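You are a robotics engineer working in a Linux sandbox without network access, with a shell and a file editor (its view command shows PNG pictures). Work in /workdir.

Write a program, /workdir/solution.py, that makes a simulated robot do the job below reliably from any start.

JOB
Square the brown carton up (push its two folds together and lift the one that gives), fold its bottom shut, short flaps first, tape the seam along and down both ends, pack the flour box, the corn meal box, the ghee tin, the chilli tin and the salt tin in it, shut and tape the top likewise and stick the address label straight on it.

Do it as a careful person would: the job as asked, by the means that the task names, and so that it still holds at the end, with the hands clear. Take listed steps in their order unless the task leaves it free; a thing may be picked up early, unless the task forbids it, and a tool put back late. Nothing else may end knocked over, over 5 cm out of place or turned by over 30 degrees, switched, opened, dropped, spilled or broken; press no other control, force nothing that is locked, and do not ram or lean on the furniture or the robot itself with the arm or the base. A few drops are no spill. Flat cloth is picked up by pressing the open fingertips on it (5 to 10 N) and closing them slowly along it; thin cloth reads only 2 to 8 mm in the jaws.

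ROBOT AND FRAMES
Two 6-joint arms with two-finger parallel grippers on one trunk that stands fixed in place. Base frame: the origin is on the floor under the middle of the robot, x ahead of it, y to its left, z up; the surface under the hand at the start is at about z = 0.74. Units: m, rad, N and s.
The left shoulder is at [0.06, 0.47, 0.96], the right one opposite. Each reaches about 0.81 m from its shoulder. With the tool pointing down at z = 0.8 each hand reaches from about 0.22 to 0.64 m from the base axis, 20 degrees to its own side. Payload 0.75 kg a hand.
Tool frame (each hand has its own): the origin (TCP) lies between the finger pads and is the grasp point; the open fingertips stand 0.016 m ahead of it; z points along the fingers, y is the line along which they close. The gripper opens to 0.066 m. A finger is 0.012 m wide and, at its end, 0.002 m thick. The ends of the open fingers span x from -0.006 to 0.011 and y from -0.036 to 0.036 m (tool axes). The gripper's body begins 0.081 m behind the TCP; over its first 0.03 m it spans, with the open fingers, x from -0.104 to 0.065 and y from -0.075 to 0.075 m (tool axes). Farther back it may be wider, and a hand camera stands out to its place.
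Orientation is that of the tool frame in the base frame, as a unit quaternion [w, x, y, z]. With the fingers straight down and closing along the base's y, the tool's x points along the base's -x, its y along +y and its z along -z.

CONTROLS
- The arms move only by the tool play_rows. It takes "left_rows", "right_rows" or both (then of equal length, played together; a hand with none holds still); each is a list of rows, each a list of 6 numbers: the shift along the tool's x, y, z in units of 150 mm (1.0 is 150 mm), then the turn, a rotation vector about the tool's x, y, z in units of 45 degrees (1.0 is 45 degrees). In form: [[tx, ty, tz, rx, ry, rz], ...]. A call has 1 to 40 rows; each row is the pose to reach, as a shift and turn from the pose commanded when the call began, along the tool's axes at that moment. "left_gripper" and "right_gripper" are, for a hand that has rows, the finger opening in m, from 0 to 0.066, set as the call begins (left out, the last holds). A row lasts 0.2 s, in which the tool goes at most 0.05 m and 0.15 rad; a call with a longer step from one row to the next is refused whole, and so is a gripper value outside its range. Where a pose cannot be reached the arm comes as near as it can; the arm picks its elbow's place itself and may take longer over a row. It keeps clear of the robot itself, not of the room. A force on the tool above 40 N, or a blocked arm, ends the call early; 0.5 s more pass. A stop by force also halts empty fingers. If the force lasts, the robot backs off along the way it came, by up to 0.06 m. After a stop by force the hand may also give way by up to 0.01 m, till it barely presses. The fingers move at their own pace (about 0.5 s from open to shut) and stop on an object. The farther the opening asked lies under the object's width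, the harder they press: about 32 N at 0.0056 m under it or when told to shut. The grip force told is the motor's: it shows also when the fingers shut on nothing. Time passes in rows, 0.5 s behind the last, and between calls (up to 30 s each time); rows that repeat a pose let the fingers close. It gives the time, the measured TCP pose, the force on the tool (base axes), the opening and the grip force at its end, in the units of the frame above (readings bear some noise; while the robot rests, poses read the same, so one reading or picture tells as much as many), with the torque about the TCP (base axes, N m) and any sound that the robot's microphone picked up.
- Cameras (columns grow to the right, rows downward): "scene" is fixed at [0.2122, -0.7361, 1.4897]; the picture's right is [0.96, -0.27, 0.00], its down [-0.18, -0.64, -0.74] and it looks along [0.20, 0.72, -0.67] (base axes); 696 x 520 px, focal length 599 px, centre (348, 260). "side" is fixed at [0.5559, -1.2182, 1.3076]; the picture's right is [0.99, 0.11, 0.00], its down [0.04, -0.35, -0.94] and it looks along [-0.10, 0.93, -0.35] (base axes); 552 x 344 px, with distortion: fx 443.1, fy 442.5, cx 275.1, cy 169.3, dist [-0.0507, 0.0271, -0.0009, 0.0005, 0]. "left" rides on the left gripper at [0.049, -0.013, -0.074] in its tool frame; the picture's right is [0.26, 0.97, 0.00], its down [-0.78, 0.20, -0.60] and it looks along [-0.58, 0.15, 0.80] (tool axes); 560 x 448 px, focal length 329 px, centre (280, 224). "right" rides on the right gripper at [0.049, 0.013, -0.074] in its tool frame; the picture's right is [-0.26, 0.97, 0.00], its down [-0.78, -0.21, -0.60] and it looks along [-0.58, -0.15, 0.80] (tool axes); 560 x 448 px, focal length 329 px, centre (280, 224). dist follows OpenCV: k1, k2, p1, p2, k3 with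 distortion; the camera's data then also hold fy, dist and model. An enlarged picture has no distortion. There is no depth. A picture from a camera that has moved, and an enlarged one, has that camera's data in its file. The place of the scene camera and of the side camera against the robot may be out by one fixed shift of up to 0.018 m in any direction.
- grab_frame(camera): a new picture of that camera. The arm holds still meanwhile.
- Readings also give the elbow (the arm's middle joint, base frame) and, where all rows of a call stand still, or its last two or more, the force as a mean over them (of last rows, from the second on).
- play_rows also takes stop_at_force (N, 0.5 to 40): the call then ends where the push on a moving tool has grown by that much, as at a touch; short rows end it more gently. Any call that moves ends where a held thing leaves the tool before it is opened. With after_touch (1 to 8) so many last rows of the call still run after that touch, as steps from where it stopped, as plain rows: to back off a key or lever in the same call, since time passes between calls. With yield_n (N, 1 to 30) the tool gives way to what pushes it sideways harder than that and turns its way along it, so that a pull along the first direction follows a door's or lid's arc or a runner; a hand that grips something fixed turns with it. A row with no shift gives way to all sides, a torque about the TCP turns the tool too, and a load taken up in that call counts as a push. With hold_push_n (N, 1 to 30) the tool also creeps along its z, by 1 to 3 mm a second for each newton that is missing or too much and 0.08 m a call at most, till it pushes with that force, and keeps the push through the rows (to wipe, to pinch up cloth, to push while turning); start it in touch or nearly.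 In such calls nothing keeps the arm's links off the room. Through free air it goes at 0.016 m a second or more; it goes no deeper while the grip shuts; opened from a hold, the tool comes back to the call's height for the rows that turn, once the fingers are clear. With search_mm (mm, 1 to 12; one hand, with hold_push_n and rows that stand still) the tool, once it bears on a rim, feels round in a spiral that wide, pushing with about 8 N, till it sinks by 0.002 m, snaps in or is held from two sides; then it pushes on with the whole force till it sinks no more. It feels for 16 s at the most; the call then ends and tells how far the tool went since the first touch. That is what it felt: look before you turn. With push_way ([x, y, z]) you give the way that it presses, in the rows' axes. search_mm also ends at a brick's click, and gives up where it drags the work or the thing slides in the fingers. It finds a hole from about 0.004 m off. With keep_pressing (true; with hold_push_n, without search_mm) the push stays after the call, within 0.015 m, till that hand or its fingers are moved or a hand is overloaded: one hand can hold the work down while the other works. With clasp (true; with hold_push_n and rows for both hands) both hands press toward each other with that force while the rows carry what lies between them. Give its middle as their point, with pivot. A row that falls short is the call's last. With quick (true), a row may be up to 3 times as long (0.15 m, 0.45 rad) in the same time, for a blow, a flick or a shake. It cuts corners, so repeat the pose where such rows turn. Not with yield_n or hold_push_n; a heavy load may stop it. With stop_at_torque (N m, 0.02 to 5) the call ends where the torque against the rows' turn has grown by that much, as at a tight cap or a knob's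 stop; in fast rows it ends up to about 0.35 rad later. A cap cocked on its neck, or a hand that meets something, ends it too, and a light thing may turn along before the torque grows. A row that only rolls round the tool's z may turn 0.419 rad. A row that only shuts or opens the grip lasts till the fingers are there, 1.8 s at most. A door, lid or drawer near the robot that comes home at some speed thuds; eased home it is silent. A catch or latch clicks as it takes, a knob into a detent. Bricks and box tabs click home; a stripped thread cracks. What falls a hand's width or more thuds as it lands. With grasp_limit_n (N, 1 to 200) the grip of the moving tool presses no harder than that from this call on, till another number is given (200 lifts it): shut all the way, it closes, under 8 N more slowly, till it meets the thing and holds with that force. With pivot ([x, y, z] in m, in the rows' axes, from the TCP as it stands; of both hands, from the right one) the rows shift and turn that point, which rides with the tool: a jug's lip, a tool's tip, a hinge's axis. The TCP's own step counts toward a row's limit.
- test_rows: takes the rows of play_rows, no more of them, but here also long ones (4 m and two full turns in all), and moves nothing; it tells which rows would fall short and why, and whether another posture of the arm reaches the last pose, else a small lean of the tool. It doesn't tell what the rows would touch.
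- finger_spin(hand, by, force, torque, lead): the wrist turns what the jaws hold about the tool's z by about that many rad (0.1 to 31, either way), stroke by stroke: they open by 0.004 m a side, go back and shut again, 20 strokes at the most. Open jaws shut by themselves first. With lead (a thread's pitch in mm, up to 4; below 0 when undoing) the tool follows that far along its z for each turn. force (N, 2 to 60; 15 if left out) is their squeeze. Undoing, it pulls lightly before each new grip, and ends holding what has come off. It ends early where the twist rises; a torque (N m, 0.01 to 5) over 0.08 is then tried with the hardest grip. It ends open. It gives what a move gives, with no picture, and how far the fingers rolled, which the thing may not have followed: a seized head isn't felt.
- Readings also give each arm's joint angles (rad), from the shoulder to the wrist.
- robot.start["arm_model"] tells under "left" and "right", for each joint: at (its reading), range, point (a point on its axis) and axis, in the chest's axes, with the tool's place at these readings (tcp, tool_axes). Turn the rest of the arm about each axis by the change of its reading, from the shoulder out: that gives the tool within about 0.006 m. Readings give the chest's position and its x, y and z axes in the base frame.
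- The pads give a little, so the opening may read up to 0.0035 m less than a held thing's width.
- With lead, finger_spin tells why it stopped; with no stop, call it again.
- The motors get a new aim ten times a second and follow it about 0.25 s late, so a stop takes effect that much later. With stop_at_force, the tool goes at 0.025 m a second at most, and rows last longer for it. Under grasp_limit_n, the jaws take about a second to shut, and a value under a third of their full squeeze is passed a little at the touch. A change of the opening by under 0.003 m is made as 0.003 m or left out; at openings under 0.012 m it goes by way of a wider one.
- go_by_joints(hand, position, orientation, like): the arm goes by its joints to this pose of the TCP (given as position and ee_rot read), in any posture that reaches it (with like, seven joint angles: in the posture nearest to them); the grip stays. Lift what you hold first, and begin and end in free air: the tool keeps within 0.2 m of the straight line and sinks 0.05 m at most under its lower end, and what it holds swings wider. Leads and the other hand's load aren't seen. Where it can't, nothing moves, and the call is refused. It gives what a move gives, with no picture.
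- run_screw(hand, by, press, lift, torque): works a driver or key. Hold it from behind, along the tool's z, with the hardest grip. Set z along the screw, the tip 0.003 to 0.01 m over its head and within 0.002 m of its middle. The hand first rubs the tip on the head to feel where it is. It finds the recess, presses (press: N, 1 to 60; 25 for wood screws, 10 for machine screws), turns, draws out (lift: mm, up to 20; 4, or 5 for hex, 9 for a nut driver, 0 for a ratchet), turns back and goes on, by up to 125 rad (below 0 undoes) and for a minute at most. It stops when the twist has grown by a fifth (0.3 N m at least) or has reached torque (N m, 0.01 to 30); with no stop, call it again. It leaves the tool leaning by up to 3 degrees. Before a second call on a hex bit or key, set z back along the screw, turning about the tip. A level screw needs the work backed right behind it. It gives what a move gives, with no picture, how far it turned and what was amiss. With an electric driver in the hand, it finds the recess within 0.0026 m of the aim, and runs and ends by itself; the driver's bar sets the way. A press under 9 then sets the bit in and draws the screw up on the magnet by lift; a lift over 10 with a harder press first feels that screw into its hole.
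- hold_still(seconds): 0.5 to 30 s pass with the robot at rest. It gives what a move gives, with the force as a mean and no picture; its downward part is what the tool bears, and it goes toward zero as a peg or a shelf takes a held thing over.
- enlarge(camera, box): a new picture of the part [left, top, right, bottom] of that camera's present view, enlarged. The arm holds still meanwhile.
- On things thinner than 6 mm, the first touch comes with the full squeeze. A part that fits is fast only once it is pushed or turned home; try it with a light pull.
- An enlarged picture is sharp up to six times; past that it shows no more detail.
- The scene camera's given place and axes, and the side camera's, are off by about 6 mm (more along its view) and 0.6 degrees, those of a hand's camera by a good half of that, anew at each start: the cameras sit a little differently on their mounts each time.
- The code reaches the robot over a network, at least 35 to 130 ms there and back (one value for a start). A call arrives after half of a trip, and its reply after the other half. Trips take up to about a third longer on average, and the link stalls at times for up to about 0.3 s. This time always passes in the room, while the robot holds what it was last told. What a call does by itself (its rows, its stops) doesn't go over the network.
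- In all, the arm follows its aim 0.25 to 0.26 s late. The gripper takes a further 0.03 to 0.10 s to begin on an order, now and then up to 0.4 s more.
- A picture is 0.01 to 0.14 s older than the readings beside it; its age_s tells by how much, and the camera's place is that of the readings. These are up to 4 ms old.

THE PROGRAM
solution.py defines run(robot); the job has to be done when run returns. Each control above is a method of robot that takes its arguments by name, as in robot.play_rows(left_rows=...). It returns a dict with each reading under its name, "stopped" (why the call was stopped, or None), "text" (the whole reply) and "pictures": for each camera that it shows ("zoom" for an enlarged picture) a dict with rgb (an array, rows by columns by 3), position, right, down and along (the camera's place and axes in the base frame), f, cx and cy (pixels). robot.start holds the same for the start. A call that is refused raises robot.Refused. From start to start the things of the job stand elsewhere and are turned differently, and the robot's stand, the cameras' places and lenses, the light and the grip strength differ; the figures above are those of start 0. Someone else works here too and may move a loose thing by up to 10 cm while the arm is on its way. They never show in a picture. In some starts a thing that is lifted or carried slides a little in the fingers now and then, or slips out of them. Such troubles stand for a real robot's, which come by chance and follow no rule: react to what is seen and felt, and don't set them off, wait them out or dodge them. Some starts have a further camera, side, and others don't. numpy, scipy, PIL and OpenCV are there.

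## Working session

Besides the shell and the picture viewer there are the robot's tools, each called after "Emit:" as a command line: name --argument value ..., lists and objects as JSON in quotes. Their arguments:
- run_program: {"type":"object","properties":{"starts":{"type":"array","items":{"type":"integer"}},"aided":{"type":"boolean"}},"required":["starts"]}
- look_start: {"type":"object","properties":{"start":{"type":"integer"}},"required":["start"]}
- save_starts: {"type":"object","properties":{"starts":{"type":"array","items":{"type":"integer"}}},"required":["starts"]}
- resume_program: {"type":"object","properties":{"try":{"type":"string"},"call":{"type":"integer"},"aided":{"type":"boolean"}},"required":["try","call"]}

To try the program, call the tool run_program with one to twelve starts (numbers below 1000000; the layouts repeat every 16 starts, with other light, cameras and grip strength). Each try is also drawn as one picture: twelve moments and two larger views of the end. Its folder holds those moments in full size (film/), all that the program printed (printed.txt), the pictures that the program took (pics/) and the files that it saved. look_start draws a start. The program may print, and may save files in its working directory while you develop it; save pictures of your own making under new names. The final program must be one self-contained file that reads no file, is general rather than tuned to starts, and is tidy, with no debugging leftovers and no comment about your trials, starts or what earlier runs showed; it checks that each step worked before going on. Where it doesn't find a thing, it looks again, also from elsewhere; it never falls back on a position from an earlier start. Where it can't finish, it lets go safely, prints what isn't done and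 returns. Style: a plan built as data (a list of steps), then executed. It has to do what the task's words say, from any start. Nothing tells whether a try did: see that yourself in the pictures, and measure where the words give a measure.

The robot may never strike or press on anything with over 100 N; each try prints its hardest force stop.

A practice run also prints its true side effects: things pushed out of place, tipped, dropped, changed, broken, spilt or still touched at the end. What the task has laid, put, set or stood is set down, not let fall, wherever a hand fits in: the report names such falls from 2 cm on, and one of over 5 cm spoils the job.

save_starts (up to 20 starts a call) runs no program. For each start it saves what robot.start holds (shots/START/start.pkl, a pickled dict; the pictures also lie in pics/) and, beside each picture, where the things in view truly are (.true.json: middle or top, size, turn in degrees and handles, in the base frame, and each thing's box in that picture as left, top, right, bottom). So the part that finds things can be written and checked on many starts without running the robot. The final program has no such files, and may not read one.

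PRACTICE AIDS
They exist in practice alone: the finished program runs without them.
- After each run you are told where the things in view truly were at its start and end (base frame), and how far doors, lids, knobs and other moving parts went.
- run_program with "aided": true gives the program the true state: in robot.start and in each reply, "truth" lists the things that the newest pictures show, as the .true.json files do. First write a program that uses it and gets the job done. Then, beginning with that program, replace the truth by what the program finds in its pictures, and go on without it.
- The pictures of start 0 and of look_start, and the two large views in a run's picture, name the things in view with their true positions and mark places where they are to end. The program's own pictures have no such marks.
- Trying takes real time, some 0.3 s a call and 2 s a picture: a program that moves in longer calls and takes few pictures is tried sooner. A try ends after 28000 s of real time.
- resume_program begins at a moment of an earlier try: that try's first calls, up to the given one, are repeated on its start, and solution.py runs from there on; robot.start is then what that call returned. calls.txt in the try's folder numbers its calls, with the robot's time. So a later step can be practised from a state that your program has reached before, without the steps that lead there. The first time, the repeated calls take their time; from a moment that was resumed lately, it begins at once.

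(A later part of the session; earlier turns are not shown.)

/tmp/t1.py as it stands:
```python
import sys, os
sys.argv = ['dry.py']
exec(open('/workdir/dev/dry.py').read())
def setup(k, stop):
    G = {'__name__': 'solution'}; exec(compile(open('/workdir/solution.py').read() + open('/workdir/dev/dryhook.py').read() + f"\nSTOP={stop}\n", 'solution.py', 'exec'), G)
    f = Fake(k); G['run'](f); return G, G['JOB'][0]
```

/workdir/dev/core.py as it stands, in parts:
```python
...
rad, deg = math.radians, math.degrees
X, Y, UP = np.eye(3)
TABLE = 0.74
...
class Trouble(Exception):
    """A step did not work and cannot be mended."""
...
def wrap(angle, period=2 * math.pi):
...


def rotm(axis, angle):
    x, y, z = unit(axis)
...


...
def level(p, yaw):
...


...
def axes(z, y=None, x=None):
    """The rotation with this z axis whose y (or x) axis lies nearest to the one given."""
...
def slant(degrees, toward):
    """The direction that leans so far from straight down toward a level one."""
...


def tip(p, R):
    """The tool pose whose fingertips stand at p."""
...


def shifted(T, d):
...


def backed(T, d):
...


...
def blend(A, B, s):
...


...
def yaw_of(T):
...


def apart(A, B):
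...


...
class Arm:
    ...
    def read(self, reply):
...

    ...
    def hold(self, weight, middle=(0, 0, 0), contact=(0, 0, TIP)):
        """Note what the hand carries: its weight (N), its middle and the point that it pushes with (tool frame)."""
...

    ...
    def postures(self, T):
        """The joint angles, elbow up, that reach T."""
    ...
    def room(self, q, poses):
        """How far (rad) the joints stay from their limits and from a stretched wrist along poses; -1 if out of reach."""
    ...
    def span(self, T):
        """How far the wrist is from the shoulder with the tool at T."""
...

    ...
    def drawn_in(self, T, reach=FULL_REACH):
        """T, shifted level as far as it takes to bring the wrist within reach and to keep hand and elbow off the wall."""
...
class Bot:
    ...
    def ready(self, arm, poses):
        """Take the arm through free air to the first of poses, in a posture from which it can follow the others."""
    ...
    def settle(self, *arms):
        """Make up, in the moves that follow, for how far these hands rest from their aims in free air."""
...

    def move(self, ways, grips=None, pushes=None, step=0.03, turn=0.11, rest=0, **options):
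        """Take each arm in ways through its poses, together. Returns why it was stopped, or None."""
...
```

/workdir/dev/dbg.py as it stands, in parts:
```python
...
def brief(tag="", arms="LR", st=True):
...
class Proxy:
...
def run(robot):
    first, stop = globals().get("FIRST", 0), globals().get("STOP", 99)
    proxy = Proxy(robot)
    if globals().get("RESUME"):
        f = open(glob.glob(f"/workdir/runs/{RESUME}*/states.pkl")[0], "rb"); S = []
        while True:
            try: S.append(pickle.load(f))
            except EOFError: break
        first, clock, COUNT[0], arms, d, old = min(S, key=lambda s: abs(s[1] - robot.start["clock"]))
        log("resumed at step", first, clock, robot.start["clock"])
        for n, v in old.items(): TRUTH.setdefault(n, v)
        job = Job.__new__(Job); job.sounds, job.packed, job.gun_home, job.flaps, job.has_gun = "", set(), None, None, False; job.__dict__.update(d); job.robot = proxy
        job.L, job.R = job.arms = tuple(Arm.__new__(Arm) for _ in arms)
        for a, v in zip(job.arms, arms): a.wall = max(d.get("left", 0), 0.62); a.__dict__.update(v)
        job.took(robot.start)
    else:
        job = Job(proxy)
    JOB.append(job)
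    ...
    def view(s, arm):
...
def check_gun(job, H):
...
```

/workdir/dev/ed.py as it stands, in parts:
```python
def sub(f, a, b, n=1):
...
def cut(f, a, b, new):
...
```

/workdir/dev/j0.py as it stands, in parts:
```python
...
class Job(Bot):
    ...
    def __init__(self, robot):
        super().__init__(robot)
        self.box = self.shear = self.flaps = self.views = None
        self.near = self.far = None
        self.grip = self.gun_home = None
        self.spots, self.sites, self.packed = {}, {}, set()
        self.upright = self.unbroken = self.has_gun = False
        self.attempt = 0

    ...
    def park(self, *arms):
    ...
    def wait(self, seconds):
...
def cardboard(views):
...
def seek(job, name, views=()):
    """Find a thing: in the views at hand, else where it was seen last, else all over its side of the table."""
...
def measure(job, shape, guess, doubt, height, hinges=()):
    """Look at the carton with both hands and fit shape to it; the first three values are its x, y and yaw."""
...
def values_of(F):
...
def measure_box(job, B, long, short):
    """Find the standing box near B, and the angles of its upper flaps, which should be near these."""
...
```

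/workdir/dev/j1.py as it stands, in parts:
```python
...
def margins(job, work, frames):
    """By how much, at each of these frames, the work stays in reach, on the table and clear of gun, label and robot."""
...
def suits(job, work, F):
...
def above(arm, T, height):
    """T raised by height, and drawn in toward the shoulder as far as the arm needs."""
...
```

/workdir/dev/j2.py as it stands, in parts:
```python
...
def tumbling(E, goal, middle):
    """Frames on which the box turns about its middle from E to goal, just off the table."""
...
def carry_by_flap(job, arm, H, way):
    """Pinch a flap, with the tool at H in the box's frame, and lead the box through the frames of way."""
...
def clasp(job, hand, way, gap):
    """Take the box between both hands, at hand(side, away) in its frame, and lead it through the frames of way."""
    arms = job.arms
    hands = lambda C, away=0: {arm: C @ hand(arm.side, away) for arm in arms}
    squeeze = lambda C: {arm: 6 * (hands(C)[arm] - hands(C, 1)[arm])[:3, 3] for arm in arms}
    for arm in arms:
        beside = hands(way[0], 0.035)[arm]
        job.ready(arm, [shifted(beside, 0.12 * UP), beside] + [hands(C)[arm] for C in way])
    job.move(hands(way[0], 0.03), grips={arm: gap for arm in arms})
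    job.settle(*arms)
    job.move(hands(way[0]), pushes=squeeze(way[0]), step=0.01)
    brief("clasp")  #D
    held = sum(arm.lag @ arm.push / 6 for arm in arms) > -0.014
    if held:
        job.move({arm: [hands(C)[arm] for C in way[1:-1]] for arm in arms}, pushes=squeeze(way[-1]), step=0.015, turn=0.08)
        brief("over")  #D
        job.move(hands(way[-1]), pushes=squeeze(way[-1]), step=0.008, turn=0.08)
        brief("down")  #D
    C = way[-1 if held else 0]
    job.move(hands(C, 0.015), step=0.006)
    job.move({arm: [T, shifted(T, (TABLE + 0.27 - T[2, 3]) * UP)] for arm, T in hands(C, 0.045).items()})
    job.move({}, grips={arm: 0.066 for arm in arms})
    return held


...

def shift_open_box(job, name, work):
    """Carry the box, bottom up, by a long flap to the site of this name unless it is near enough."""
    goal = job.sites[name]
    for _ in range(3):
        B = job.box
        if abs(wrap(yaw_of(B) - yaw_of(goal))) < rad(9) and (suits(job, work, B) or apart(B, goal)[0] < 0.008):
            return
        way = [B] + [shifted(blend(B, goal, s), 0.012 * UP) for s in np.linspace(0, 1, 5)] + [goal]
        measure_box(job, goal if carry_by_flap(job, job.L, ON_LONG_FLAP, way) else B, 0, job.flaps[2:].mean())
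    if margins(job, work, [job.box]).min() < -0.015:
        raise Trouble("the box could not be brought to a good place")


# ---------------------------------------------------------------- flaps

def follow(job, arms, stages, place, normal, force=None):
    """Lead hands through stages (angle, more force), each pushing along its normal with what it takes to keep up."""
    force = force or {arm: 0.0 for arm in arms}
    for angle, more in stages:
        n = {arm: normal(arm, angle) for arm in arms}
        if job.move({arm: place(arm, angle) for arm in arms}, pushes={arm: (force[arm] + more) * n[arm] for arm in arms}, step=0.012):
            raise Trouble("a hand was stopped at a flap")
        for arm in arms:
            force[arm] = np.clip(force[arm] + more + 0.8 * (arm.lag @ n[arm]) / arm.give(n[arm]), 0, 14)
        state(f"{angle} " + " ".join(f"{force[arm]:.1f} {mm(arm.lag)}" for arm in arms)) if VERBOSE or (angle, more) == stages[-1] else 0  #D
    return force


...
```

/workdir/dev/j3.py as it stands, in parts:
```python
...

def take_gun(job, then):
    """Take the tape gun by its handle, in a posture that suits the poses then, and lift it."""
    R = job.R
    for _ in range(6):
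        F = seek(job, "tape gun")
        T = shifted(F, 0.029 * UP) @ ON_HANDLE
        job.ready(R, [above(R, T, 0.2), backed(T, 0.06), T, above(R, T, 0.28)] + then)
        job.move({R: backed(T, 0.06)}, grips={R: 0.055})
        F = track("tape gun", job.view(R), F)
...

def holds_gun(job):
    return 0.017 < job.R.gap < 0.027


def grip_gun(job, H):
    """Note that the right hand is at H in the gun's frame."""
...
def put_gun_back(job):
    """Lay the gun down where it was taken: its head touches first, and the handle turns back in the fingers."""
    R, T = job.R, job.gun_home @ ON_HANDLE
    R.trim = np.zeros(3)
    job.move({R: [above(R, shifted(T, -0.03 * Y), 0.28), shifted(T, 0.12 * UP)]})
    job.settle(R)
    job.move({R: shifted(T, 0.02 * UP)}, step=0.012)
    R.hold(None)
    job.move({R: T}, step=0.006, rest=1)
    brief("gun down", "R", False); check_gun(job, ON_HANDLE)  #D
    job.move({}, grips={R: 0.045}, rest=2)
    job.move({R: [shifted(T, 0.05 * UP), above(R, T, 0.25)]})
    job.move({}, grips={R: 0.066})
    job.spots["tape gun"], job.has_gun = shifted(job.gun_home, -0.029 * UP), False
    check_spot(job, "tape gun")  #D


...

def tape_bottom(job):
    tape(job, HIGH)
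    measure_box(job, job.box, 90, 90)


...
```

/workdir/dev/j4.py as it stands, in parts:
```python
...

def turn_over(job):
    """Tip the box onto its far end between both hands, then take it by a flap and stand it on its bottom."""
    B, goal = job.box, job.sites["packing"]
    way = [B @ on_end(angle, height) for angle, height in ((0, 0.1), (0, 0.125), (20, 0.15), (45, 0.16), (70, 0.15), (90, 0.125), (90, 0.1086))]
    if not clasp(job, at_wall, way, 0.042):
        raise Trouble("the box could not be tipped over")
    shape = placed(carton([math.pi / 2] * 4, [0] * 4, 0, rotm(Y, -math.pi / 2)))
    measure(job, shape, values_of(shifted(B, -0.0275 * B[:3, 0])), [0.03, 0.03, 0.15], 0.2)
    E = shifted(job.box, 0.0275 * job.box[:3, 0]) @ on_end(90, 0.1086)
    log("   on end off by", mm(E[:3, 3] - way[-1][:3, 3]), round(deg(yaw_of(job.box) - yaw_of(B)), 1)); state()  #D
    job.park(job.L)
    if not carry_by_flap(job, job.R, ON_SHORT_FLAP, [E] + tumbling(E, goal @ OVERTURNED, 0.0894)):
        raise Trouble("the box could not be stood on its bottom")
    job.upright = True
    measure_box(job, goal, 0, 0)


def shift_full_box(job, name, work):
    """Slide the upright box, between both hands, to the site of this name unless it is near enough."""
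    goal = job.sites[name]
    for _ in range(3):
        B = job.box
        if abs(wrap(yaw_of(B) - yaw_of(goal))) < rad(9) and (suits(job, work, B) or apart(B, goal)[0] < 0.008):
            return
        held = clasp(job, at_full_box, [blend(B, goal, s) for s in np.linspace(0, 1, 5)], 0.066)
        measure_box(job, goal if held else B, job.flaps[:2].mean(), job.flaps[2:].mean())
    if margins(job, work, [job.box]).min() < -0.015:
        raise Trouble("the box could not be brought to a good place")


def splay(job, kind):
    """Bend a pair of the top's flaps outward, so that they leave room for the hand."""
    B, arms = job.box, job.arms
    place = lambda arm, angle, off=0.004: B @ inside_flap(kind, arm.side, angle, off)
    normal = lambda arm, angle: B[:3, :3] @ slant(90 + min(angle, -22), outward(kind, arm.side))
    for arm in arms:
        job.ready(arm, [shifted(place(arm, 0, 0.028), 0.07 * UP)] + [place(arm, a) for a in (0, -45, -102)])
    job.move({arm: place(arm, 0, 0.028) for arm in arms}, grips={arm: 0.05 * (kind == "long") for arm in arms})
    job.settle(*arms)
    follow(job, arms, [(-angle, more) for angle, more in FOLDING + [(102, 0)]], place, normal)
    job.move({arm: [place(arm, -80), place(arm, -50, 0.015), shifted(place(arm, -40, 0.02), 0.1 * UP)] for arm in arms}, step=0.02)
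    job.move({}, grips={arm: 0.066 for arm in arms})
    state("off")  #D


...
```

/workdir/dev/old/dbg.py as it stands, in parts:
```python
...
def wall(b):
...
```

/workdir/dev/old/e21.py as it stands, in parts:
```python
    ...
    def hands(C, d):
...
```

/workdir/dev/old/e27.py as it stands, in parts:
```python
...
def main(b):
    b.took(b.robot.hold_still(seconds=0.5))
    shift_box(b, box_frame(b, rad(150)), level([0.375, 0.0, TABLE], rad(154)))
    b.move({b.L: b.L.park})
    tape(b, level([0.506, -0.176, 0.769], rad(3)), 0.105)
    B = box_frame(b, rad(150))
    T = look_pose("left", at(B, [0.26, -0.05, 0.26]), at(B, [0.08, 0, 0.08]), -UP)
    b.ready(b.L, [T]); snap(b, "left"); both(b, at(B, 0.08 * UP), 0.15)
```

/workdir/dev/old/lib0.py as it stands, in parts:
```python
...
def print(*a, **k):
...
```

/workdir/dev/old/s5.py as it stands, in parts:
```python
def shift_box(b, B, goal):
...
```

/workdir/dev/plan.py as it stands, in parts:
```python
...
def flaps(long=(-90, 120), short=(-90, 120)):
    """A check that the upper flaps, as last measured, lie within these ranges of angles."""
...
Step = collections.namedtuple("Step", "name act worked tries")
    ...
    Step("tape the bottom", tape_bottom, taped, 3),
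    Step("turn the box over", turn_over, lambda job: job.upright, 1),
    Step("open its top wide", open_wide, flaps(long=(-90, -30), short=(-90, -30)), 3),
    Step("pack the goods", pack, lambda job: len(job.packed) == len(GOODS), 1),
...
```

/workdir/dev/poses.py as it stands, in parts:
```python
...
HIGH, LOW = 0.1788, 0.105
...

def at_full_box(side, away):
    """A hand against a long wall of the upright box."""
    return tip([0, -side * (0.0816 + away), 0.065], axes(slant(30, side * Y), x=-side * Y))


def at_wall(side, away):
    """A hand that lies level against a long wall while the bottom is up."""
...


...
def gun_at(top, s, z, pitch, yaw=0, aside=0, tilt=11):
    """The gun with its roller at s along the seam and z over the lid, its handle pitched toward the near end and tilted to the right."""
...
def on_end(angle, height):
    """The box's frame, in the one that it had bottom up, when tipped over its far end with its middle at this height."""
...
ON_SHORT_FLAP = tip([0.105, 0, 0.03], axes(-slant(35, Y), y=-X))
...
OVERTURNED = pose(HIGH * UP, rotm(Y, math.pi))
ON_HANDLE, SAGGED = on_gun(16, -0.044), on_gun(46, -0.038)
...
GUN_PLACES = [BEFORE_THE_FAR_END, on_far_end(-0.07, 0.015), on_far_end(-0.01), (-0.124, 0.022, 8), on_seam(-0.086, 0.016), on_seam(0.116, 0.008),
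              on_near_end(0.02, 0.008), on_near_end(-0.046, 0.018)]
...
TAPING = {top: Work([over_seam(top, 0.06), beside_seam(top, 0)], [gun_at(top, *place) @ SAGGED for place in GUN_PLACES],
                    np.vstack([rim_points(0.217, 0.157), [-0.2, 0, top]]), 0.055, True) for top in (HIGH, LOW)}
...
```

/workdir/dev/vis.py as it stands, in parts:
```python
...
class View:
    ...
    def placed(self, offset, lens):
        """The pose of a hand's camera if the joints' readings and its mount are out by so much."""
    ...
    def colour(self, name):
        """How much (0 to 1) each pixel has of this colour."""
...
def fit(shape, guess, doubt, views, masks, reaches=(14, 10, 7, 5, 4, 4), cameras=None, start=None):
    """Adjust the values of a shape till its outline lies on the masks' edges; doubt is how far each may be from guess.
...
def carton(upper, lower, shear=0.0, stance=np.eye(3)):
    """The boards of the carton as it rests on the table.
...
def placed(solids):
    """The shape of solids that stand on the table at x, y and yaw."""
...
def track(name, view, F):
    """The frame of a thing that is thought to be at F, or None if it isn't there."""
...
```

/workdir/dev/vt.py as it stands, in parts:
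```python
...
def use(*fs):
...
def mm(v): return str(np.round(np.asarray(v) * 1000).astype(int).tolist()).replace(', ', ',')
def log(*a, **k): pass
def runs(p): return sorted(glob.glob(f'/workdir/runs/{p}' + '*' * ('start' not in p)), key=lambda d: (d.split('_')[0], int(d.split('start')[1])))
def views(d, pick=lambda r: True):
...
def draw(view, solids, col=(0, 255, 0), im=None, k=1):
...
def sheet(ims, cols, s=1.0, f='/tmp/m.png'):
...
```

```bash
cd /workdir/dev; for k in 0 4 13 1; do ./sec 106_start$k 8 150 | grep -v "hardest"; done; python3 - <<'E'
exec(open('vt.py').read()); use('j0')
ims=[]
for d in ('106_start0','106_start4'):
    vs=views(d, lambda r: r['step']==8)[:2]
    import re
    l=[l for l in open(runs(d)[0]+'/log.txt').read().split('== 8')[1].splitlines() if 'measure' in l][0]
    x=[int(v)/1000 for v in re.findall(r'\[(\d+),(-?\d+)\]',l)[0]]+[rad(float(re.findall(r'\] \[([\d.]+)',l)[0]))]
    shape = placed(carton([math.pi / 2] * 4, [0] * 4, 0, rotm(Y, -math.pi / 2)))
    for v,m in zip(vs,cardboard(vs)): ims+=[draw(v,shape(x)),m]
sheet(ims,4,0.7)
E
```

```text
== 8 turn the box over (call 266, 580 s, view 49)
 clasp L lag=[3,0,3] g=41.6 R lag=[0,1,-2] g=42.2 Bb=90 Bt=1 C[362,-45,866] y-26 t90 Fb=90 Ft=0 L=88 Lb=90 Rb=90
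 over L lag=[2,1,0] g=41.8 R lag=[-3,4,3] g=42.2 Bb=90 Bt=1 C[386,-57,862] y149 t90 Fb=90 Ft=0 L=88 Lb=90 Rb=90
 down L lag=[-1,2,-8] g=40.7 R lag=[-3,4,-1] g=41.6 Bb=90 Bt=1 C[386,-55,850] y102 t88 Fb=90 Ft=0 L=88 Lb=90 Rb=90
 measure [420,5] [151.] 0.52 176 views 49
 measure [420,5] [151.] 0.52 177 views 49
 measure [420,5] [151.] 0.52 177 views 49
 measure [420,5] [151.] 0.52 177 views 49
 measure [420,4] [151.4] 0.61 206 views 51
 on end off by [-2,-1,0] -3.0
 Bt=1 C[382,-56,848] y62 t88 Fb=90 Ft=0 L=88 Lb=90 Lt=0
 pinch R lag=[-2,-2,-1] g=2.3 Bb=90 Bt=1 C[382,-55,848] y62 t88 Fb=90 Ft=0 L=88 Lb=90 Lt=1
 over R lag=[-1,2,0] g=2.3 Bb=90 Bt=1 C[336,-19,801] y143 t91 Fb=90 Ft=0 L=88 Lb=90 Lt=-3
 down R lag=[-1,1,-3] g=2.3 Bb=90 Bt=1 C[333,-16,793] y143 t90 Fb=90 Ft=0 L=88 Lb=90 Lt=0
 measure [384,47] [142.9 -0.6 -1.8 -0.4 0.4 -1.7] 0.86 265 views 53
 box off by [7,0] -0.1
 Bt=1 C[333,-16,792] y143 t90 Ft=0 L=88 Lt=0 Rt=0
== 8 turn the box over (call 257, 566 s, view 48)
 clasp L lag=[-1,-1,2] g=42.0 R lag=[0,1,-2] g=42.0 Bb=90 Bt=1 C[365,-50,866] y-25 t90 Fb=90 Ft=0 L=88 Lb=90 Rb=90
 over L lag=[0,0,0] g=42.0 R lag=[-3,4,2] g=42.0 Bb=90 Bt=1 C[386,-59,861] y72 t89 Fb=90 Ft=-0 L=88 Lb=90 Rb=90
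 down L lag=[-2,0,-7] g=42.5 R lag=[-4,3,-2] g=42.0 Bb=90 Bt=1 C[387,-59,850] y64 t88 Fb=90 Ft=-0 L=88 Lb=90 Rb=90
 measure [420,8] [152.3] 0.58 205 views 48
 on end off by [0,4,0] -2.9
 Bb=90 Bt=1 C[382,-60,848] y62 t88 Fb=90 Ft=-0 L=88 Lb=90 Lt=0
 pinch R lag=[-2,0,1] g=2.4 Bb=90 Bt=1 C[382,-59,848] y62 t88 Fb=90 Ft=-0 L=88 Lb=90 Lt=1
 over R lag=[-1,3,2] g=2.4 Bb=90 Bt=1 C[337,-29,801] y143 t90 Fb=90 Ft=-0 L=88 Lb=90 Lt=-4
 down R lag=[-1,2,1] g=2.4 Bb=90 Bt=1 C[334,-26,793] y143 t90 Fb=90 Ft=-0 L=88 Lb=90 Lt=0
 measure [381,39] [142.5 -0. 0.4 0. 0.3 -2. ] 0.95 292 views 50
 box off by [3,1] -0.5
 Bt=1 C[334,-26,792] y143 t90 Ft=-0 L=88 Lt=0 Rb=90 Rt=0
== 8 turn the box over (call 296, 609 s, view 62)
 clasp L lag=[1,0,2] g=41.9 R lag=[-1,2,-2] g=42.4 Bb=90 Bt=2 C[358,-53,866] y-25 t90 Fb=90 Ft=-0 L=88 Lb=90 Rb=91
 over L lag=[0,0,2] g=41.6 R lag=[-1,2,1] g=41.9 Bb=90 Bt=1 C[383,-65,861] y-92 t91 Fb=90 Ft=-0 L=88 Lb=90 Rb=90
 down L lag=[-3,1,-6] g=41.1 R lag=[-1,2,-2] g=42.4 Bb=90 Bt=1 C[383,-63,848] y65 t88 Fb=90 Ft=-0 L=88 Lb=90 Rb=90
 measure [414,5] [153.8] 0.7 231 views 62
 on end off by [0,-1,0] -1.7
 Bt=1 C[378,-66,848] y64 t88 Fb=90 Ft=-0 L=88 Lb=90 Lt=0
 pinch R lag=[-1,-3,-3] g=2.6 Bb=90 Bt=1 C[378,-65,848] y64 t88 Fb=90 Ft=-0 L=88 Lb=90 Lt=2
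 over R lag=[-2,1,-1] g=2.6 Bb=90 Bt=1 C[328,-26,801] y138 t91 Fb=90 Ft=-0 L=88 Lb=90 Lt=-3
 down R lag=[-2,0,-5] g=2.6 Bb=90 Bt=1 C[327,-21,793] y138 t90 Fb=90 Ft=-0 L=88 Lb=90 Lt=0
 measure [380,41] [138.6 2.1 -0.3 0.2 1.3 -1. ] 0.95 343 views 64
 box off by [3,3] 0.6
 Bt=1 C[327,-21,792] y138 t90 Ft=-0 L=88 Lt=0 Rt=0
== 8 turn the box over (call 272, 580 s, view 48)
 clasp L lag=[0,-1,4] g=41.8 R lag=[-1,0,-1] g=41.8 Bb=90 Bt=1 C[358,-31,866] y-29 t90 Fb=90 Ft=-0 L=87 Lb=90 Rb=90
 over L lag=[2,-1,2] g=42.2 R lag=[-5,4,0] g=42.2 Bb=90 Bt=1 C[386,-48,868] y-101 t91 Fb=90 Ft=-0 L=87 Lb=90 Rb=90
 down L lag=[-1,1,-3] g=42.6 R lag=[-6,4,-1] g=42.2 Bb=90 Bt=1 C[387,-47,853] y61 t89 Fb=90 Ft=-0 L=87 Lb=90 Rb=90
 measure [415,19] [148.] 0.51 178 views 48
 measure [415,18] [148.3] 0.53 198 views 48
 measure [415,18] [148.3] 0.53 198 views 48
 measure [415,18] [148.3] 0.53 198 views 48
 measure [414,18] [148.6] 0.62 215 views 50
 on end off by [3,0,0] -3.4
 Bb=90 Bt=1 C[381,-47,848] y59 t87 Fb=90 Ft=-0 L=87 Lb=90 Lt=0
 pinch R lag=[-2,-3,0] g=2.3 Bb=90 Bt=1 C[382,-46,849] y58 t88 Fb=90 Ft=-0 L=87 Lb=90 Lt=-0
 over R lag=[0,-1,2] g=2.3 Bb=90 Bt=1 C[338,-24,800] y138 t90 Fb=90 Ft=-0 L=87 Lb=90 Lt=-3
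 down R lag=[-2,0,-1] g=2.3 Bb=90 Bt=1 C[337,-22,793] y138 t90 Fb=90 Ft=-0 L=87 Lb=90 Lt=0
 measure [379,39] [137.7 1.5 0.3 0. -0.2 -2.1] 0.96 344 views 52
 box off by [-7,1] -0.3
 Bt=1 C[336,-21,792] y138 t90 Ft=-0 L=87 Lt=0 Rb=90 Rt=0
```

View /tmp/m.png

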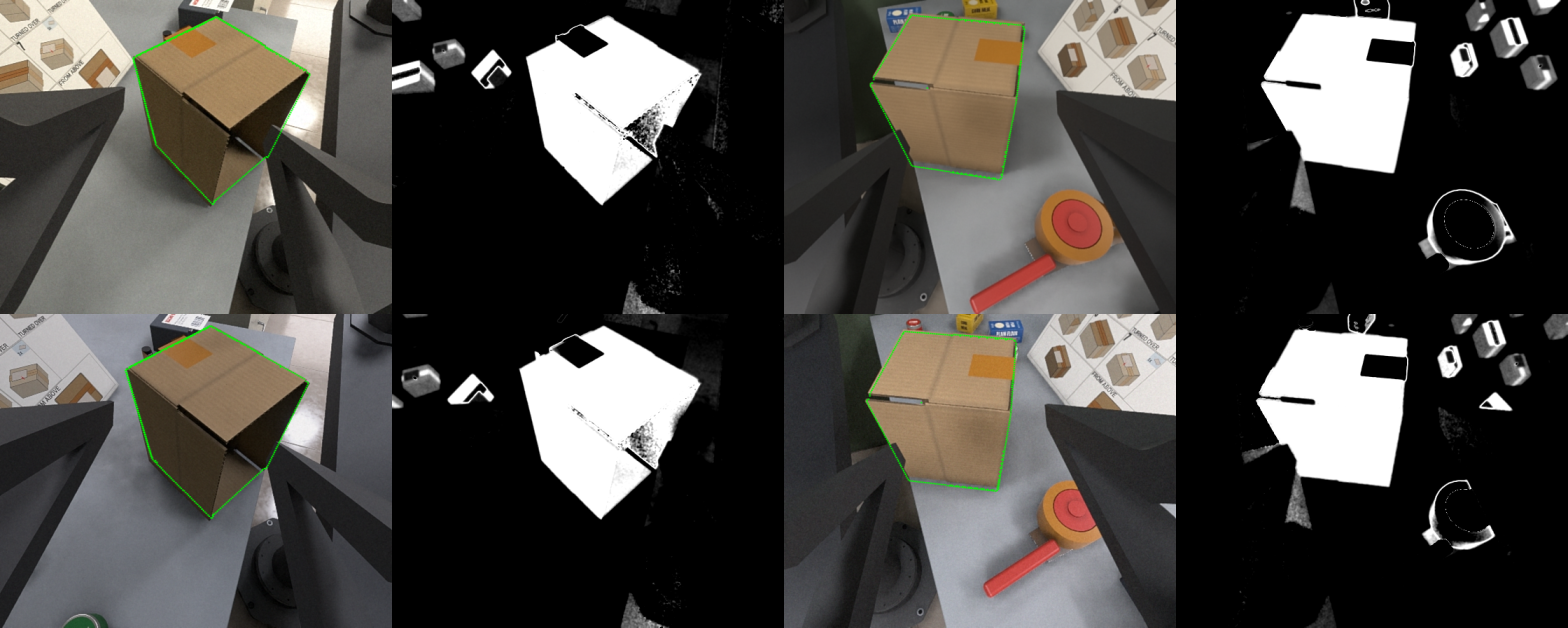

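```bash
cd /workdir/dev; python3 - <<'E'
exec(open('vt.py').read()); use('j0')
import re
for d in ('106_start0','106_start4','106_start13','106_start1'):
    vs=views(d, lambda r: r['step']==8)[:2]
    l=[l for l in open(runs(d)[0]+'/log.txt').read().split('== 8')[1].splitlines() if 'measure' in l][0]
    x=[int(v)/1000 for v in re.findall(r'\[(\d+),(-?\d+)\]',l)[0]]+[rad(float(re.findall(r'\] \[([\d.]+)',l)[0]))]
    for name,ms in (('card',cardboard(vs)),('brown',[v.colour('brown') for v in vs])):
        shape = lambda v: placed(carton([math.pi / 2] * 4, [v[4],v[5],v[4],v[6]], v[3], rotm(Y, -math.pi / 2)))(v)
        for doubt in ([0.04,1e-4,1e-4,1e-4],[0.04,0.05,0.05,0.05]):
            y,share,n=fit(shape,x+[0]*4,[0.03,0.03,0.15]+doubt,vs,ms,(30, 22, 16, 12, 8, 6, 5, 5))
            print(d,name,mm(y[:2]),np.degrees(y[2:]).round(1),round(share,2),n)
E
```

```text
106_start0 card [424,12] [151.5   2.7   0.    0.    0. ] 0.79 254
106_start0 card [424,12] [151.6   2.8   0.3   0.8   0.6] 0.79 254
106_start0 brown [424,12] [151.4   2.7   0.    0.    0. ] 0.8 252
106_start0 brown [424,13] [151.6   2.8   0.1   0.9   1.1] 0.8 250
106_start4 card [422,12] [152.2   1.8   0.   -0.    0. ] 0.76 257
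106_start4 card [422,12] [152.2   1.7   0.9  -0.2   0.6] 0.74 251
106_start4 brown [422,12] [152.2   1.8   0.   -0.    0. ] 0.77 252
106_start4 brown [422,12] [152.1   1.7   0.8  -0.2   0.5] 0.75 251
106_start13 card [415,7] [153.5   1.1   0.    0.    0. ] 0.8 255
106_start13 card [415,7] [153.8   1.2   1.2   0.7   1. ] 0.85 276
106_start13 brown [415,7] [153.6   1.1   0.    0.    0. ] 0.79 256
106_start13 brown [415,7] [153.8   1.1   1.2   0.7   1. ] 0.86 277
106_start1 card [417,22] [147.8   2.3  -0.    0.    0. ] 0.78 283
106_start1 card [417,22] [147.8   2.4  -0.3   0.7   1.7] 0.79 289
106_start1 brown [417,22] [147.9   2.4  -0.    0.    0. ] 0.8 287
106_start1 brown [417,22] [147.8   2.5  -0.3   0.7   1.6] 0.8 297
```

```bash
cd /workdir/dev; ./sec 106_start14 7 150 | grep -v hardest | head -30; cat > /tmp/t3.py <<'E'
exec(open('/tmp/t1.py').read())
G,job=setup(14,6); globals().update({k:v for k,v in G.items() if not k.startswith('__')})
R=job.R
then=[job.box @ gun_at(HIGH, *place) @ SAGGED for place in GUN_PLACES]
for x,y in ((0.494,-0.236),(0.534,-0.151),(0.45,-0.25),(0.4,-0.15),(0.6,-0.25)):
  for yaw in (-35,-20,-10,0,10,20,35,50):
    T=shifted(level([x,y,TABLE],rad(yaw)),0.029*UP)@ON_HANDLE
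    ps=[R.drawn_in(P) for P in [above(R, T, 0.2), backed(T, 0.06), T, above(R, T, 0.28)]]
    print(x,y,yaw,round(R.span(T),3),[(q[3:].round(1).tolist(),round(R.room(q,ps),2),round(R.room(q,ps+then),2)) for q in R.postures(ps[0])])
E
python3 /tmp/t3.py | sed 's/np.float64//g'
```

```text
== 7 tape the bottom (call 204, 456 s, view 42)
 watch [403,24] 154.4 0.89 144
 spot tape gun [531,-164] off [-3,-8] -0.7
 track tape gun [0,1] -0.1 0.9 145 view 43
 shut R lag=[-3,-1,-1] g=22.0
 gun in hand: handle off [4,8,-1] roller off [4,9,-1] turn [-0.3 0.2 0.4] gap 22
 grip force 32.1
 gun in hand: handle off [7,9,1] roller off [7,12,-2] turn [0.4 0.7 1. ] gap 22
 watch [402,24] 154.5 0.92 139
 pressed L lag=[0,-2,1] g=34.4 Bb=90 C[369,-38,866] y-24 t90 Fb=90 L=88 Lb=90 Rb=90
 box off by [-1,-7] -1.0
 Bb=90 C[369,-38,866] y-24 t90 Fb=90 L=88 Lb=90 Rb=90
 [-150,50] [-147,35,44] 22 true [-148,24,36] axis [-0. 0.98 -0.21] phi 8 box [2,-7] 1.0 F 20
 [-137,22] [-136,7,21] 22 true [-136,-7,14] axis [ 0.02 0.97 -0.22] phi 4 box [2,-7] 1.0 F 21
 line up: seam -1 roller -5 miss -12 0.58 view 45
 [-137,22] [-135,5,21] 22 true [-136,4,12] axis [ 0.01 0.99 -0.16] phi 4 box [2,-6] 0.7 F 24
 line up: seam -1 roller 5 miss 0 0.54 view 46
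 [-137,-66] [-139,5,-66] 22 true [-137,4,-74] axis [ 0.01 0.99 -0.16] phi -4 box [2,-6] 0.7 F 2
 [-122,-66] [-104,-1,-66] 23 true [-124,-1,-81] axis [ 0.02 0.99 -0.15] phi 0 box [2,-6] 0.7 F 24
 [-122,-61] [-102,1,-64] 23 true [-121,-1,-79] axis [ 0. 0.99 -0.16] phi -0 box [2,-6] 0.7 F 15
 [-122,-56] [-102,-1,-56] 23 true [-123,-1,-71] axis [ 0. 0.99 -0.16] phi 1 box [2,-6] 0.7 F 20
 [-122,-51] [-102,-1,-54] 23 true [-124,-2,-69] axis [ 0.01 0.99 -0.16] phi 2 box [2,-6] 0.7 F 20
 [-122,-46] [-101,0,-50] 23 true [-124,-2,-64] axis [-0.01 0.99 -0.16] phi 3 box [2,-6] 0.7 F 17
 [-122,-41] [-101,-1,-45] 23 true [-124,-3,-59] axis [ 0. 0.99 -0.16] phi 4 box [2,-6] 0.7 F 22
 [-122,-36] [-101,-1,-43] 23 true [-124,-2,-56] axis [ 0.02 0.99 -0.16] phi 4 box [2,-6] 0.7 F 17
 heard rip 510.7
 [-122,-31] [-101,-2,-37] 23 true [-124,-3,-50] axis [ 0. 0.99 -0.16] phi 5 box [2,-6] 0.7 F 17
 heard rip 512.7
 [-122,11] [-100,-1,7] 23 true [-123,-2,-6] axis [ 0.02 0.99 -0.16] phi 8 box [2,-6] 0.7 F 14
 [-124,11] [-121,1,10] 22 true [-124,0,-1] axis [ 0.02 0.99 -0.16] phi 5 box [2,-6] 0.7 F 6
0.494 -0.236 -35 0.44 [([-0.3, 1.2, -1.8], (0.57), (0.57)), ([2.9, -1.2, 1.4], (0.18), -1.0)]
0.494 -0.236 -20 0.417 [([-0.3, 1.1, -2.0], (0.61), (0.61)), ([2.9, -1.1, 1.1], (0.15), -1.0)]
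0.494 -0.236 -10 0.405 [([-0.2, 1.1, -2.3], (0.53), (0.53)), ([2.9, -1.1, 0.9], (0.12), -1.0)]
0.494 -0.236 0 0.396 [([-0.2, 1.0, -2.5], (0.46), (0.46)), ([3.0, -1.0, 0.7], (0.07), -1.0)]
0.494 -0.236 10 0.39 [([-0.1, 1.0, -2.7], (0.3), (0.3)), ([3.0, -1.0, 0.4], (0.02), -1.0)]
0.494 -0.236 20 0.388 [([-0.0, 1.0, -3.0], (0.06), (0.06))]
0.494 -0.236 35 0.393 [([0.1, 1.0, 2.9], (0.11), -1.0)]
0.494 -0.236 50 0.407 [([-3.0, -1.0, -0.6], (0.05), -1.0), ([0.2, 1.0, 2.6], (0.45), -1.0)]
0.534 -0.151 -35 0.527 [([-0.3, 1.5, -1.7], (0.34), (0.34)), ([2.9, -1.5, 1.4], (0.11), -1.0)]
0.534 -0.151 -20 0.503 [([-0.3, 1.3, -2.0], (0.41), (0.41)), ([2.9, -1.3, 1.1], (0.16), -1.0)]
0.534 -0.151 -10 0.489 [([-0.2, 1.2, -2.2], (0.45), (0.45)), ([2.9, -1.2, 0.9], (0.13), -1.0)]
0.534 -0.151 0 0.478 [([-0.2, 1.2, -2.4], (0.48), (0.48)), ([3.0, -1.2, 0.7], (0.09), -1.0)]
0.534 -0.151 10 0.471 [([-0.1, 1.1, -2.6], (0.39), (0.39)), ([3.0, -1.1, 0.5], (0.04), -1.0)]
0.534 -0.151 20 0.467 [([-0.1, 1.1, -2.9], (0.18), (0.18))]
0.534 -0.151 35 0.469 []
0.534 -0.151 50 0.479 [([-3.0, -1.1, -0.4], (0.02), -1.0), ([0.1, 1.1, 2.7], (0.29), -1.0)]
0.45 -0.25 -35 0.398 [([-0.3, 1.2, -1.7], (0.67), (0.62)), ([2.8, -1.2, 1.4], (0.19), -1.0)]
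0.45 -0.25 -20 0.374 [([-0.3, 1.1, -2.0], (0.54), (0.54)), ([2.9, -1.1, 1.2], (0.16), -1.0)]
0.45 -0.25 -10 0.361 [([-0.2, 1.0, -2.2], (0.46), (0.46)), ([2.9, -1.0, 0.9], (0.13), -1.0)]
0.45 -0.25 0 0.351 [([-0.2, 1.0, -2.4], (0.38), (0.38)), ([2.9, -1.0, 0.7], (0.08), -1.0)]
0.45 -0.25 10 0.345 [([-0.1, 0.9, -2.7], (0.32), (0.32)), ([3.0, -0.9, 0.5], (0.03), -1.0)]
0.45 -0.25 20 0.343 [([-0.1, 0.9, -2.9], (0.09), (0.09))]
0.45 -0.25 35 0.348 [([0.1, 0.9, 2.9], (0.1), -1.0)]
0.45 -0.25 50 0.361 [([-3.0, -1.0, -0.6], (0.06), -1.0), ([0.2, 1.0, 2.6], (0.38), -1.0)]
0.4 -0.15 -35 0.441 [([-0.3, 1.3, -1.5], (0.57), (0.57)), ([2.9, -1.3, 1.7], (0.19), -1.0)]
0.4 -0.15 -20 0.414 [([-0.3, 1.2, -1.7], (0.63), (0.62)), ([2.9, -1.2, 1.4], (0.18), -1.0)]
0.4 -0.15 -10 0.398 [([-0.3, 1.1, -1.9], (0.6), (0.6)), ([2.9, -1.1, 1.2], (0.17), -1.0)]
0.4 -0.15 0 0.385 [([-0.3, 1.1, -2.1], (0.52), (0.52)), ([2.9, -1.1, 1.0], (0.14), -1.0)]
0.4 -0.15 10 0.374 [([-0.2, 1.0, -2.4], (0.44), (0.44)), ([2.9, -1.0, 0.8], (0.1), -1.0)]
0.4 -0.15 20 0.366 [([-0.2, 1.0, -2.6], (0.38), (0.38)), ([3.0, -1.0, 0.5], (0.05), -1.0)]
0.4 -0.15 35 0.362 [([-0.0, 0.9, -3.0], (0.06), (0.06))]
0.4 -0.15 50 0.367 [([0.1, 0.9, 2.9], (0.12), -1.0)]
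0.6 -0.25 -35 0.519 [([-0.3, 1.4, -2.0], (0.37), (0.37)), ([2.9, -1.4, 1.2], (0.17), -1.0)]
0.6 -0.25 -20 0.499 [([-0.2, 1.3, -2.2], (0.43), (0.43)), ([2.9, -1.3, 0.9], (0.12), -1.0)]
0.6 -0.25 -10 0.489 [([-0.2, 1.2, -2.4], (0.45), (0.45)), ([3.0, -1.2, 0.7], (0.08), -1.0)]
0.6 -0.25 0 0.482 [([-0.1, 1.1, -2.7], (0.35), (0.35)), ([3.0, -1.1, 0.5], (0.03), -1.0)]
0.6 -0.25 10 0.479 [([-0.1, 1.1, -2.9], (0.14), (0.14))]
0.6 -0.25 20 0.479 []
0.6 -0.25 35 0.488 [([-3.1, -1.1, -0.3], -1.0, -1.0), ([0.1, 1.1, 2.8], (0.22), -1.0)]
0.6 -0.25 50 0.504 [([-3.0, -1.2, -0.7], (0.07), -1.0), ([0.2, 1.2, 2.5], (0.41), -1.0)]
```

```bash
cd /workdir/dev; python3 - <<'E'
exec(open('ed.py').read())
cut('j3.py','def take_gun(job, then):','def holds_gun(','''def gun_poses(job, F):
    """The right hand's way to the handle of the gun that lies at F, and up from there."""
    T = shifted(F, 0.029 * UP) @ ON_HANDLE
    return [above(job.R, T, 0.2), backed(T, 0.06), T, above(job.R, T, 0.28)]


def handy(job, F, then):
    """Whether the right arm can take the gun at F and go on to the poses then without turning its wrist over."""
    poses = [job.R.drawn_in(T) for T in gun_poses(job, F) + then]
    return any(job.R.room(q, poses) > 0.08 for q in job.R.postures(poses[0]))


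def turn_gun(job, F, then):
    """Slide the gun, with the hand the other way round on its handle, from F to its place, turned so that it lies handy."""
    R = job.R
    goals = [job.gun_home @ level([0, 0, 0], rad(turn)) for turn in (0, -8, -16, -24, 8, 16, 24)]
    job.gun_home = next((G for G in goals if handy(job, G, then)), None)
    if job.gun_home is None:
        raise Trouble("the tape gun lies out of the hand's range")
    way = [gun_poses(job, blend(F, job.gun_home, s))[2] @ level([0, 0, 0], math.pi) for s in np.linspace(0, 1, 4)]
    job.ready(R, [above(R, way[0], 0.15)] + way)
    job.move({R: above(R, way[0], 0.05)}, grips={R: 0.066})
    job.settle(R)
    job.move({R: way[0]}, step=0.012)
    job.move({}, grips={R: 0}, rest=4, grasp_limit_n=200)
    job.move({R: way}, step=0.01, turn=0.06, rest=1)
    job.move({}, grips={R: 0.055}, rest=2)
    job.move({R: above(R, way[-1], 0.2)})
    job.spots["tape gun"] = job.gun_home


def take_gun(job, then):
    """Take the tape gun by its handle, in a posture that suits the poses then, and lift it."""
    R = job.R
    for _ in range(8):
        F = seek(job, "tape gun")
        if job.gun_home is None or not job.has_gun and apart(F, job.gun_home)[0] > 0.04:
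            job.gun_home = F
        if not handy(job, F, then):
            turn_gun(job, F, then)
            continue
        job.ready(R, gun_poses(job, F) + then)
        job.move({R: gun_poses(job, F)[1]}, grips={R: 0.055})
        seen = track("tape gun", job.view(R), F)
        _, _, T, lifted = gun_poses(job, F if seen is None else seen)
        if seen is not None:
            job.spots["tape gun"] = seen
            job.settle(R)
            job.move({R: [backed(T, 0.04), T]}, step=0.012)
            job.move({}, grips={R: 0}, rest=8, grasp_limit_n=11)
            if R.gap > 0.0235:
                job.wait(1.5)
            brief("shut", "R", False); check_gun(job, ON_HANDLE)  #D
            if holds_gun(job):
                job.has_gun = True
                grip_gun(job, SAGGED)
                if not job.move({R: [shifted(T, 0.12 * UP), lifted]}, step=0.02) and holds_gun(job):
                    job.move({}, grips={R: 0}, rest=3, grasp_limit_n=200)
                    log("      grip force", job.last["right_gripper_force"])  #D
                    R.trim = np.zeros(3)
                    check_gun(job, SAGGED)  #D
                    return
                R.hold(None)
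        job.move({}, grips={R: 0.066}, rest=2)
        job.move({R: lifted})
    raise Trouble("the tape gun could not be picked up")


''')
sub('j3.py','R, T = job.R, job.gun_home @ ON_HANDLE','R, T = job.R, gun_poses(job, job.gun_home)[2]')
sub('j3.py','shifted(job.gun_home, -0.029 * UP), False','job.gun_home, False')
sub('j3.py','''def tape_bottom(job):
''','''def tape_bottom(job):
    shift_box(job, "bottom", TAPING[HIGH])
''')
cut('j4.py','def turn_over(job):','def splay(','''def measure_on_end(job, B):
    shape = lambda v: placed(carton([math.pi / 2] * 4, [0] * 4, v[3], rotm(Y, -math.pi / 2)))(v)
    measure(job, shape, values_of(B) + [0], [0.03, 0.03, 0.15, 0.04], 0.2)


def tip_over(job):
    """Tip the box onto its far end between both hands."""
    shift_box(job, "bottom", TAPING[HIGH])
    B = job.box
    way = [B @ on_end(angle, height) for angle, height in ((0, 0.1), (0, 0.125), (20, 0.15), (45, 0.16), (70, 0.15), (90, 0.125), (90, 0.1086))]
    job.tipped = clasp(job, at_wall, way, 0.042)
    if job.tipped:
        measure_on_end(job, shifted(B, -0.0275 * B[:3, 0]))
    else:
        measure_box(job, B, 90, 90)


def set_upright(job):
    """Take the box by a flap and bring it from its end onto its bottom."""
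    B, goal = job.box, job.sites["packing"]
    E = shifted(B, 0.0275 * B[:3, 0]) @ on_end(90, 0.1086)
    job.park(job.L)
    job.upright = carry_by_flap(job, job.R, ON_SHORT_FLAP, [E] + tumbling(E, goal @ OVERTURNED, 0.0894))
    if job.upright:
        measure_box(job, goal, 0, 0)
    else:
        measure_on_end(job, B)


''')
cut('j2.py','# ---------------------------------------------------------------- flaps','def follow(','''def shift_box(job, name, work):
    """Bring the box, between both hands, to the site of this name unless it is near enough."""
    goal = job.sites[name]
    hand = lambda side, away: at_side(side, away, 0.065 if job.upright else 0.135)
    for _ in range(3):
        B = job.box
        if well_placed(job, goal, work):
            return
        way = [B] + [shifted(blend(B, goal, s), 0.008 * (not job.upright) * UP) for s in np.linspace(0, 1, 5)] + [goal]
        measure_box(job, goal if clasp(job, hand, way, 0.066) else B, job.flaps[:2].mean(), job.flaps[2:].mean())
    if margins(job, work, [job.box]).min() < -0.015:
        raise Trouble("the box could not be brought to a good place")


# ---------------------------------------------------------------- flaps

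''')
sub('j2.py','''        if abs(wrap(yaw_of(B) - yaw_of(goal))) < rad(9) and (suits(job, work, B) or apart(B, goal)[0] < 0.008):
''','''        if well_placed(job, goal, work):
''')
sub('j2.py','def shift_open_box(','''def well_placed(job, goal, work):
    B = job.box
    return abs(wrap(yaw_of(B) - yaw_of(goal))) < rad(9) and (suits(job, work, B) or apart(B, goal)[0] < 0.008)


def shift_open_box(''')
sub('j2.py','''    job.move(hands(way[0]), pushes=squeeze(way[0]), step=0.01)
''','''    stopped = job.move(hands(way[0]), pushes=squeeze(way[0]), step=0.01)
''')
sub('j2.py','held = sum(arm.lag @ arm.push / 6 for arm in arms) > -0.014','held = not stopped and sum(arm.lag @ arm.push / 6 for arm in arms) > -0.014')
cut('poses.py','def at_full_box(','def at_wall(','''def at_side(side, away, z):
    """A hand that comes from above against a long wall."""
    return tip([0, -side * (0.0816 + away), z], axes(slant(30, side * Y), x=-side * Y))


''')
for f in ('j3.py','j4.py','j5.py'):
    s=open(f).read(); open(f,'w').write(s.replace('shift_full_box','shift_box'))
sub('j0.py','self.upright = self.unbroken','self.tipped = self.upright = self.unbroken')
sub('plan.py','''    Step("turn the box over", turn_over, lambda job: job.upright, 1),
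''','''    Step("tip the box onto its end", tip_over, lambda job: job.tipped, 3),
    Step("stand it on its bottom", set_upright, lambda job: job.upright, 3),
''')
sub('dbg.py','''        log("resumed at step"''','''        if int(RESUME[:3]) <= 106:
            first += first > 8
            if d.get("gun_home") is not None: d["gun_home"] = shifted(d["gun_home"], -0.029 * UP)
        log("resumed at step"''')
E
./b; python3 dry.py 0 14; grep "^== 1[34]" ../runs/106_start{0,4,13}/log.txt
```

```text
start 0: 507 calls, 1146 s 4 == 16 park (call 505, 1138 s, 
start 14: 504 calls, 1172 s 2 == 16 park (call 502, 1164 s, 
../runs/106_start0/log.txt:== 13 tape the top (call 523, 1083 s, view 91)
../runs/106_start4/log.txt:== 13 tape the top (call 511, 1055 s, view 88)
../runs/106_start13/log.txt:== 13 tape the top (call 550, 1111 s, view 102)
```

```bash
cd /workdir/dev; ./b 'RESUME="106_start0"'
```

```text
(no output)
```

Emit:
resume_program --try "106_start0" --call 523 --aided true

```text
start 0: the program ran to its end; ended at 1365 s after 143 calls; force stops 0; side effects: none; picture: runs/108_start0/film.png
truly, at the start (base frame, m): brown carton middle [0.462, 0.106, 0.742], turned -84.0 degrees; flour box middle [0.452, 0.278, 0.761], turned -101.0 degrees; brown carton inside top [0.418, 0.102, 0.818], turned -84.0 degrees; corn meal box middle [0.575, 0.474, 0.761], turned -98.0 degrees; ghee tin middle [0.455, 0.432, 0.761], turned 67.0 degrees; chilli tin middle [0.633, 0.324, 0.758], turned 168.0 degrees; salt tin middle [0.328, 0.259, 0.758], turned -134.0 degrees; address label middle [0.528, -0.42, 0.815], turned -88.0 degrees; brown carton back bottom flap middle [0.39, -0.052, 0.751], turned to 0.0 degrees (shut 90.0, open 0.0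); brown carton front bottom flap middle [0.374, 0.097, 0.742], turned to 0.0 degrees (shut 90.0, open 0.0); brown carton left bottom flap middle [0.375, 0.127, 0.748], turned to 0.0 degrees (shut 90.0, open 0.0); brown carton right bottom flap middle [0.397, -0.082, 0.744], turned to -0.0 degrees (shut 90.0, open 0.0); brown carton back wall middle [0.478, -0.043, 0.751], turned to 178.0 degrees (shut 90.0, open 0.0); brown carton left wall middle [0.459, 0.136, 0.748], turned to 2.0 degrees (shut 90.0, open 0.0); brown carton back top flap middle [0.567, -0.033, 0.751], turned to 0.0 degrees (shut 90.0, open 0.0); brown carton front top flap middle [0.551, 0.116, 0.742], turned to 0.0 degrees (shut 90.0, open 0.0)
truly, at the end (base frame, m): brown carton middle [0.343, -0.039, 0.792], turned 160.0 degrees; flour box middle [0.323, 0.059, 0.768], turned -20.0 degrees; brown carton inside top [0.37, 0.033, 0.748], turned 160.0 degrees; corn meal box middle [0.322, 0.06, 0.81], turned -21.0 degrees; ghee tin middle [0.408, -0.019, 0.768], turned -1.0 degrees; chilli tin middle [0.442, 0.037, 0.765], turned -159.0 degrees; salt tin middle [0.384, 0.035, 0.764], turned -135.0 degrees; address label middle [0.353, 0.004, 0.845], turned -111.0 degrees; red tape gun middle [0.46, -0.226, 0.769], turned 7.0 degrees; brown carton back top flap middle [0.378, 0.071, 0.843], turned to 90.3 degrees (shut 90.0, open 0.0); brown carton back wall middle [0.391, 0.107, 0.792], turned to 92.4 degrees (shut 90.0, open 0.0); brown carton right top flap middle [0.303, 0.06, 0.839], turned to 90.0 degrees (shut 90.0, open 0.0); label feeder middle [0.554, -0.419, 0.777], turned -88.0 degrees; brown carton right wall middle [0.267, 0.072, 0.792], turned to 87.6 degrees (shut 90.0, open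 0.0); brown carton front top flap middle [0.356, -0.003, 0.843], turned to 90.3 degrees (shut 90.0, open 0.0); brown carton left top flap middle [0.431, 0.009, 0.839], turned to 90.0 degrees (shut 90.0, open 0.0)
truly, parts that move: brown carton back bottom flap turns from 90 (shut) to 0 (open) degrees: 0 at the start, -2 to 90.4 on the way, 90 at the end; brown carton front bottom flap turns from 90 (shut) to 0 (open) degrees: 0 at the start, -0.5 to 90.3 on the way, 90 at the end; brown carton left bottom flap turns from 90 (shut) to 0 (open) degrees: 0 at the start, 0 to 149.7 on the way, 89.7 at the end; brown carton right bottom flap turns from 90 (shut) to 0 (open) degrees: -0 at the start, -0 to 146.5 on the way, 89.7 at the end; brown carton back wall turns from 90 (shut) to 0 (open) degrees: 178 at the start, 45 to 178 on the way, 92.4 at the end; brown carton left wall turns from 90 (shut) to 0 (open) degrees: 2 at the start, 2 to 135 on the way, 87.6 at the end; brown carton back top flap turns from 90 (shut) to 0 (open) degrees: 0 at the start, -104.1 to 90.3 on the way, 90.3 at the end; brown carton front top flap turns from 90 (shut) to 0 (open) degrees: 0 at the start, -103.6 to 90.3 on the way, 90.3 at the end
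```

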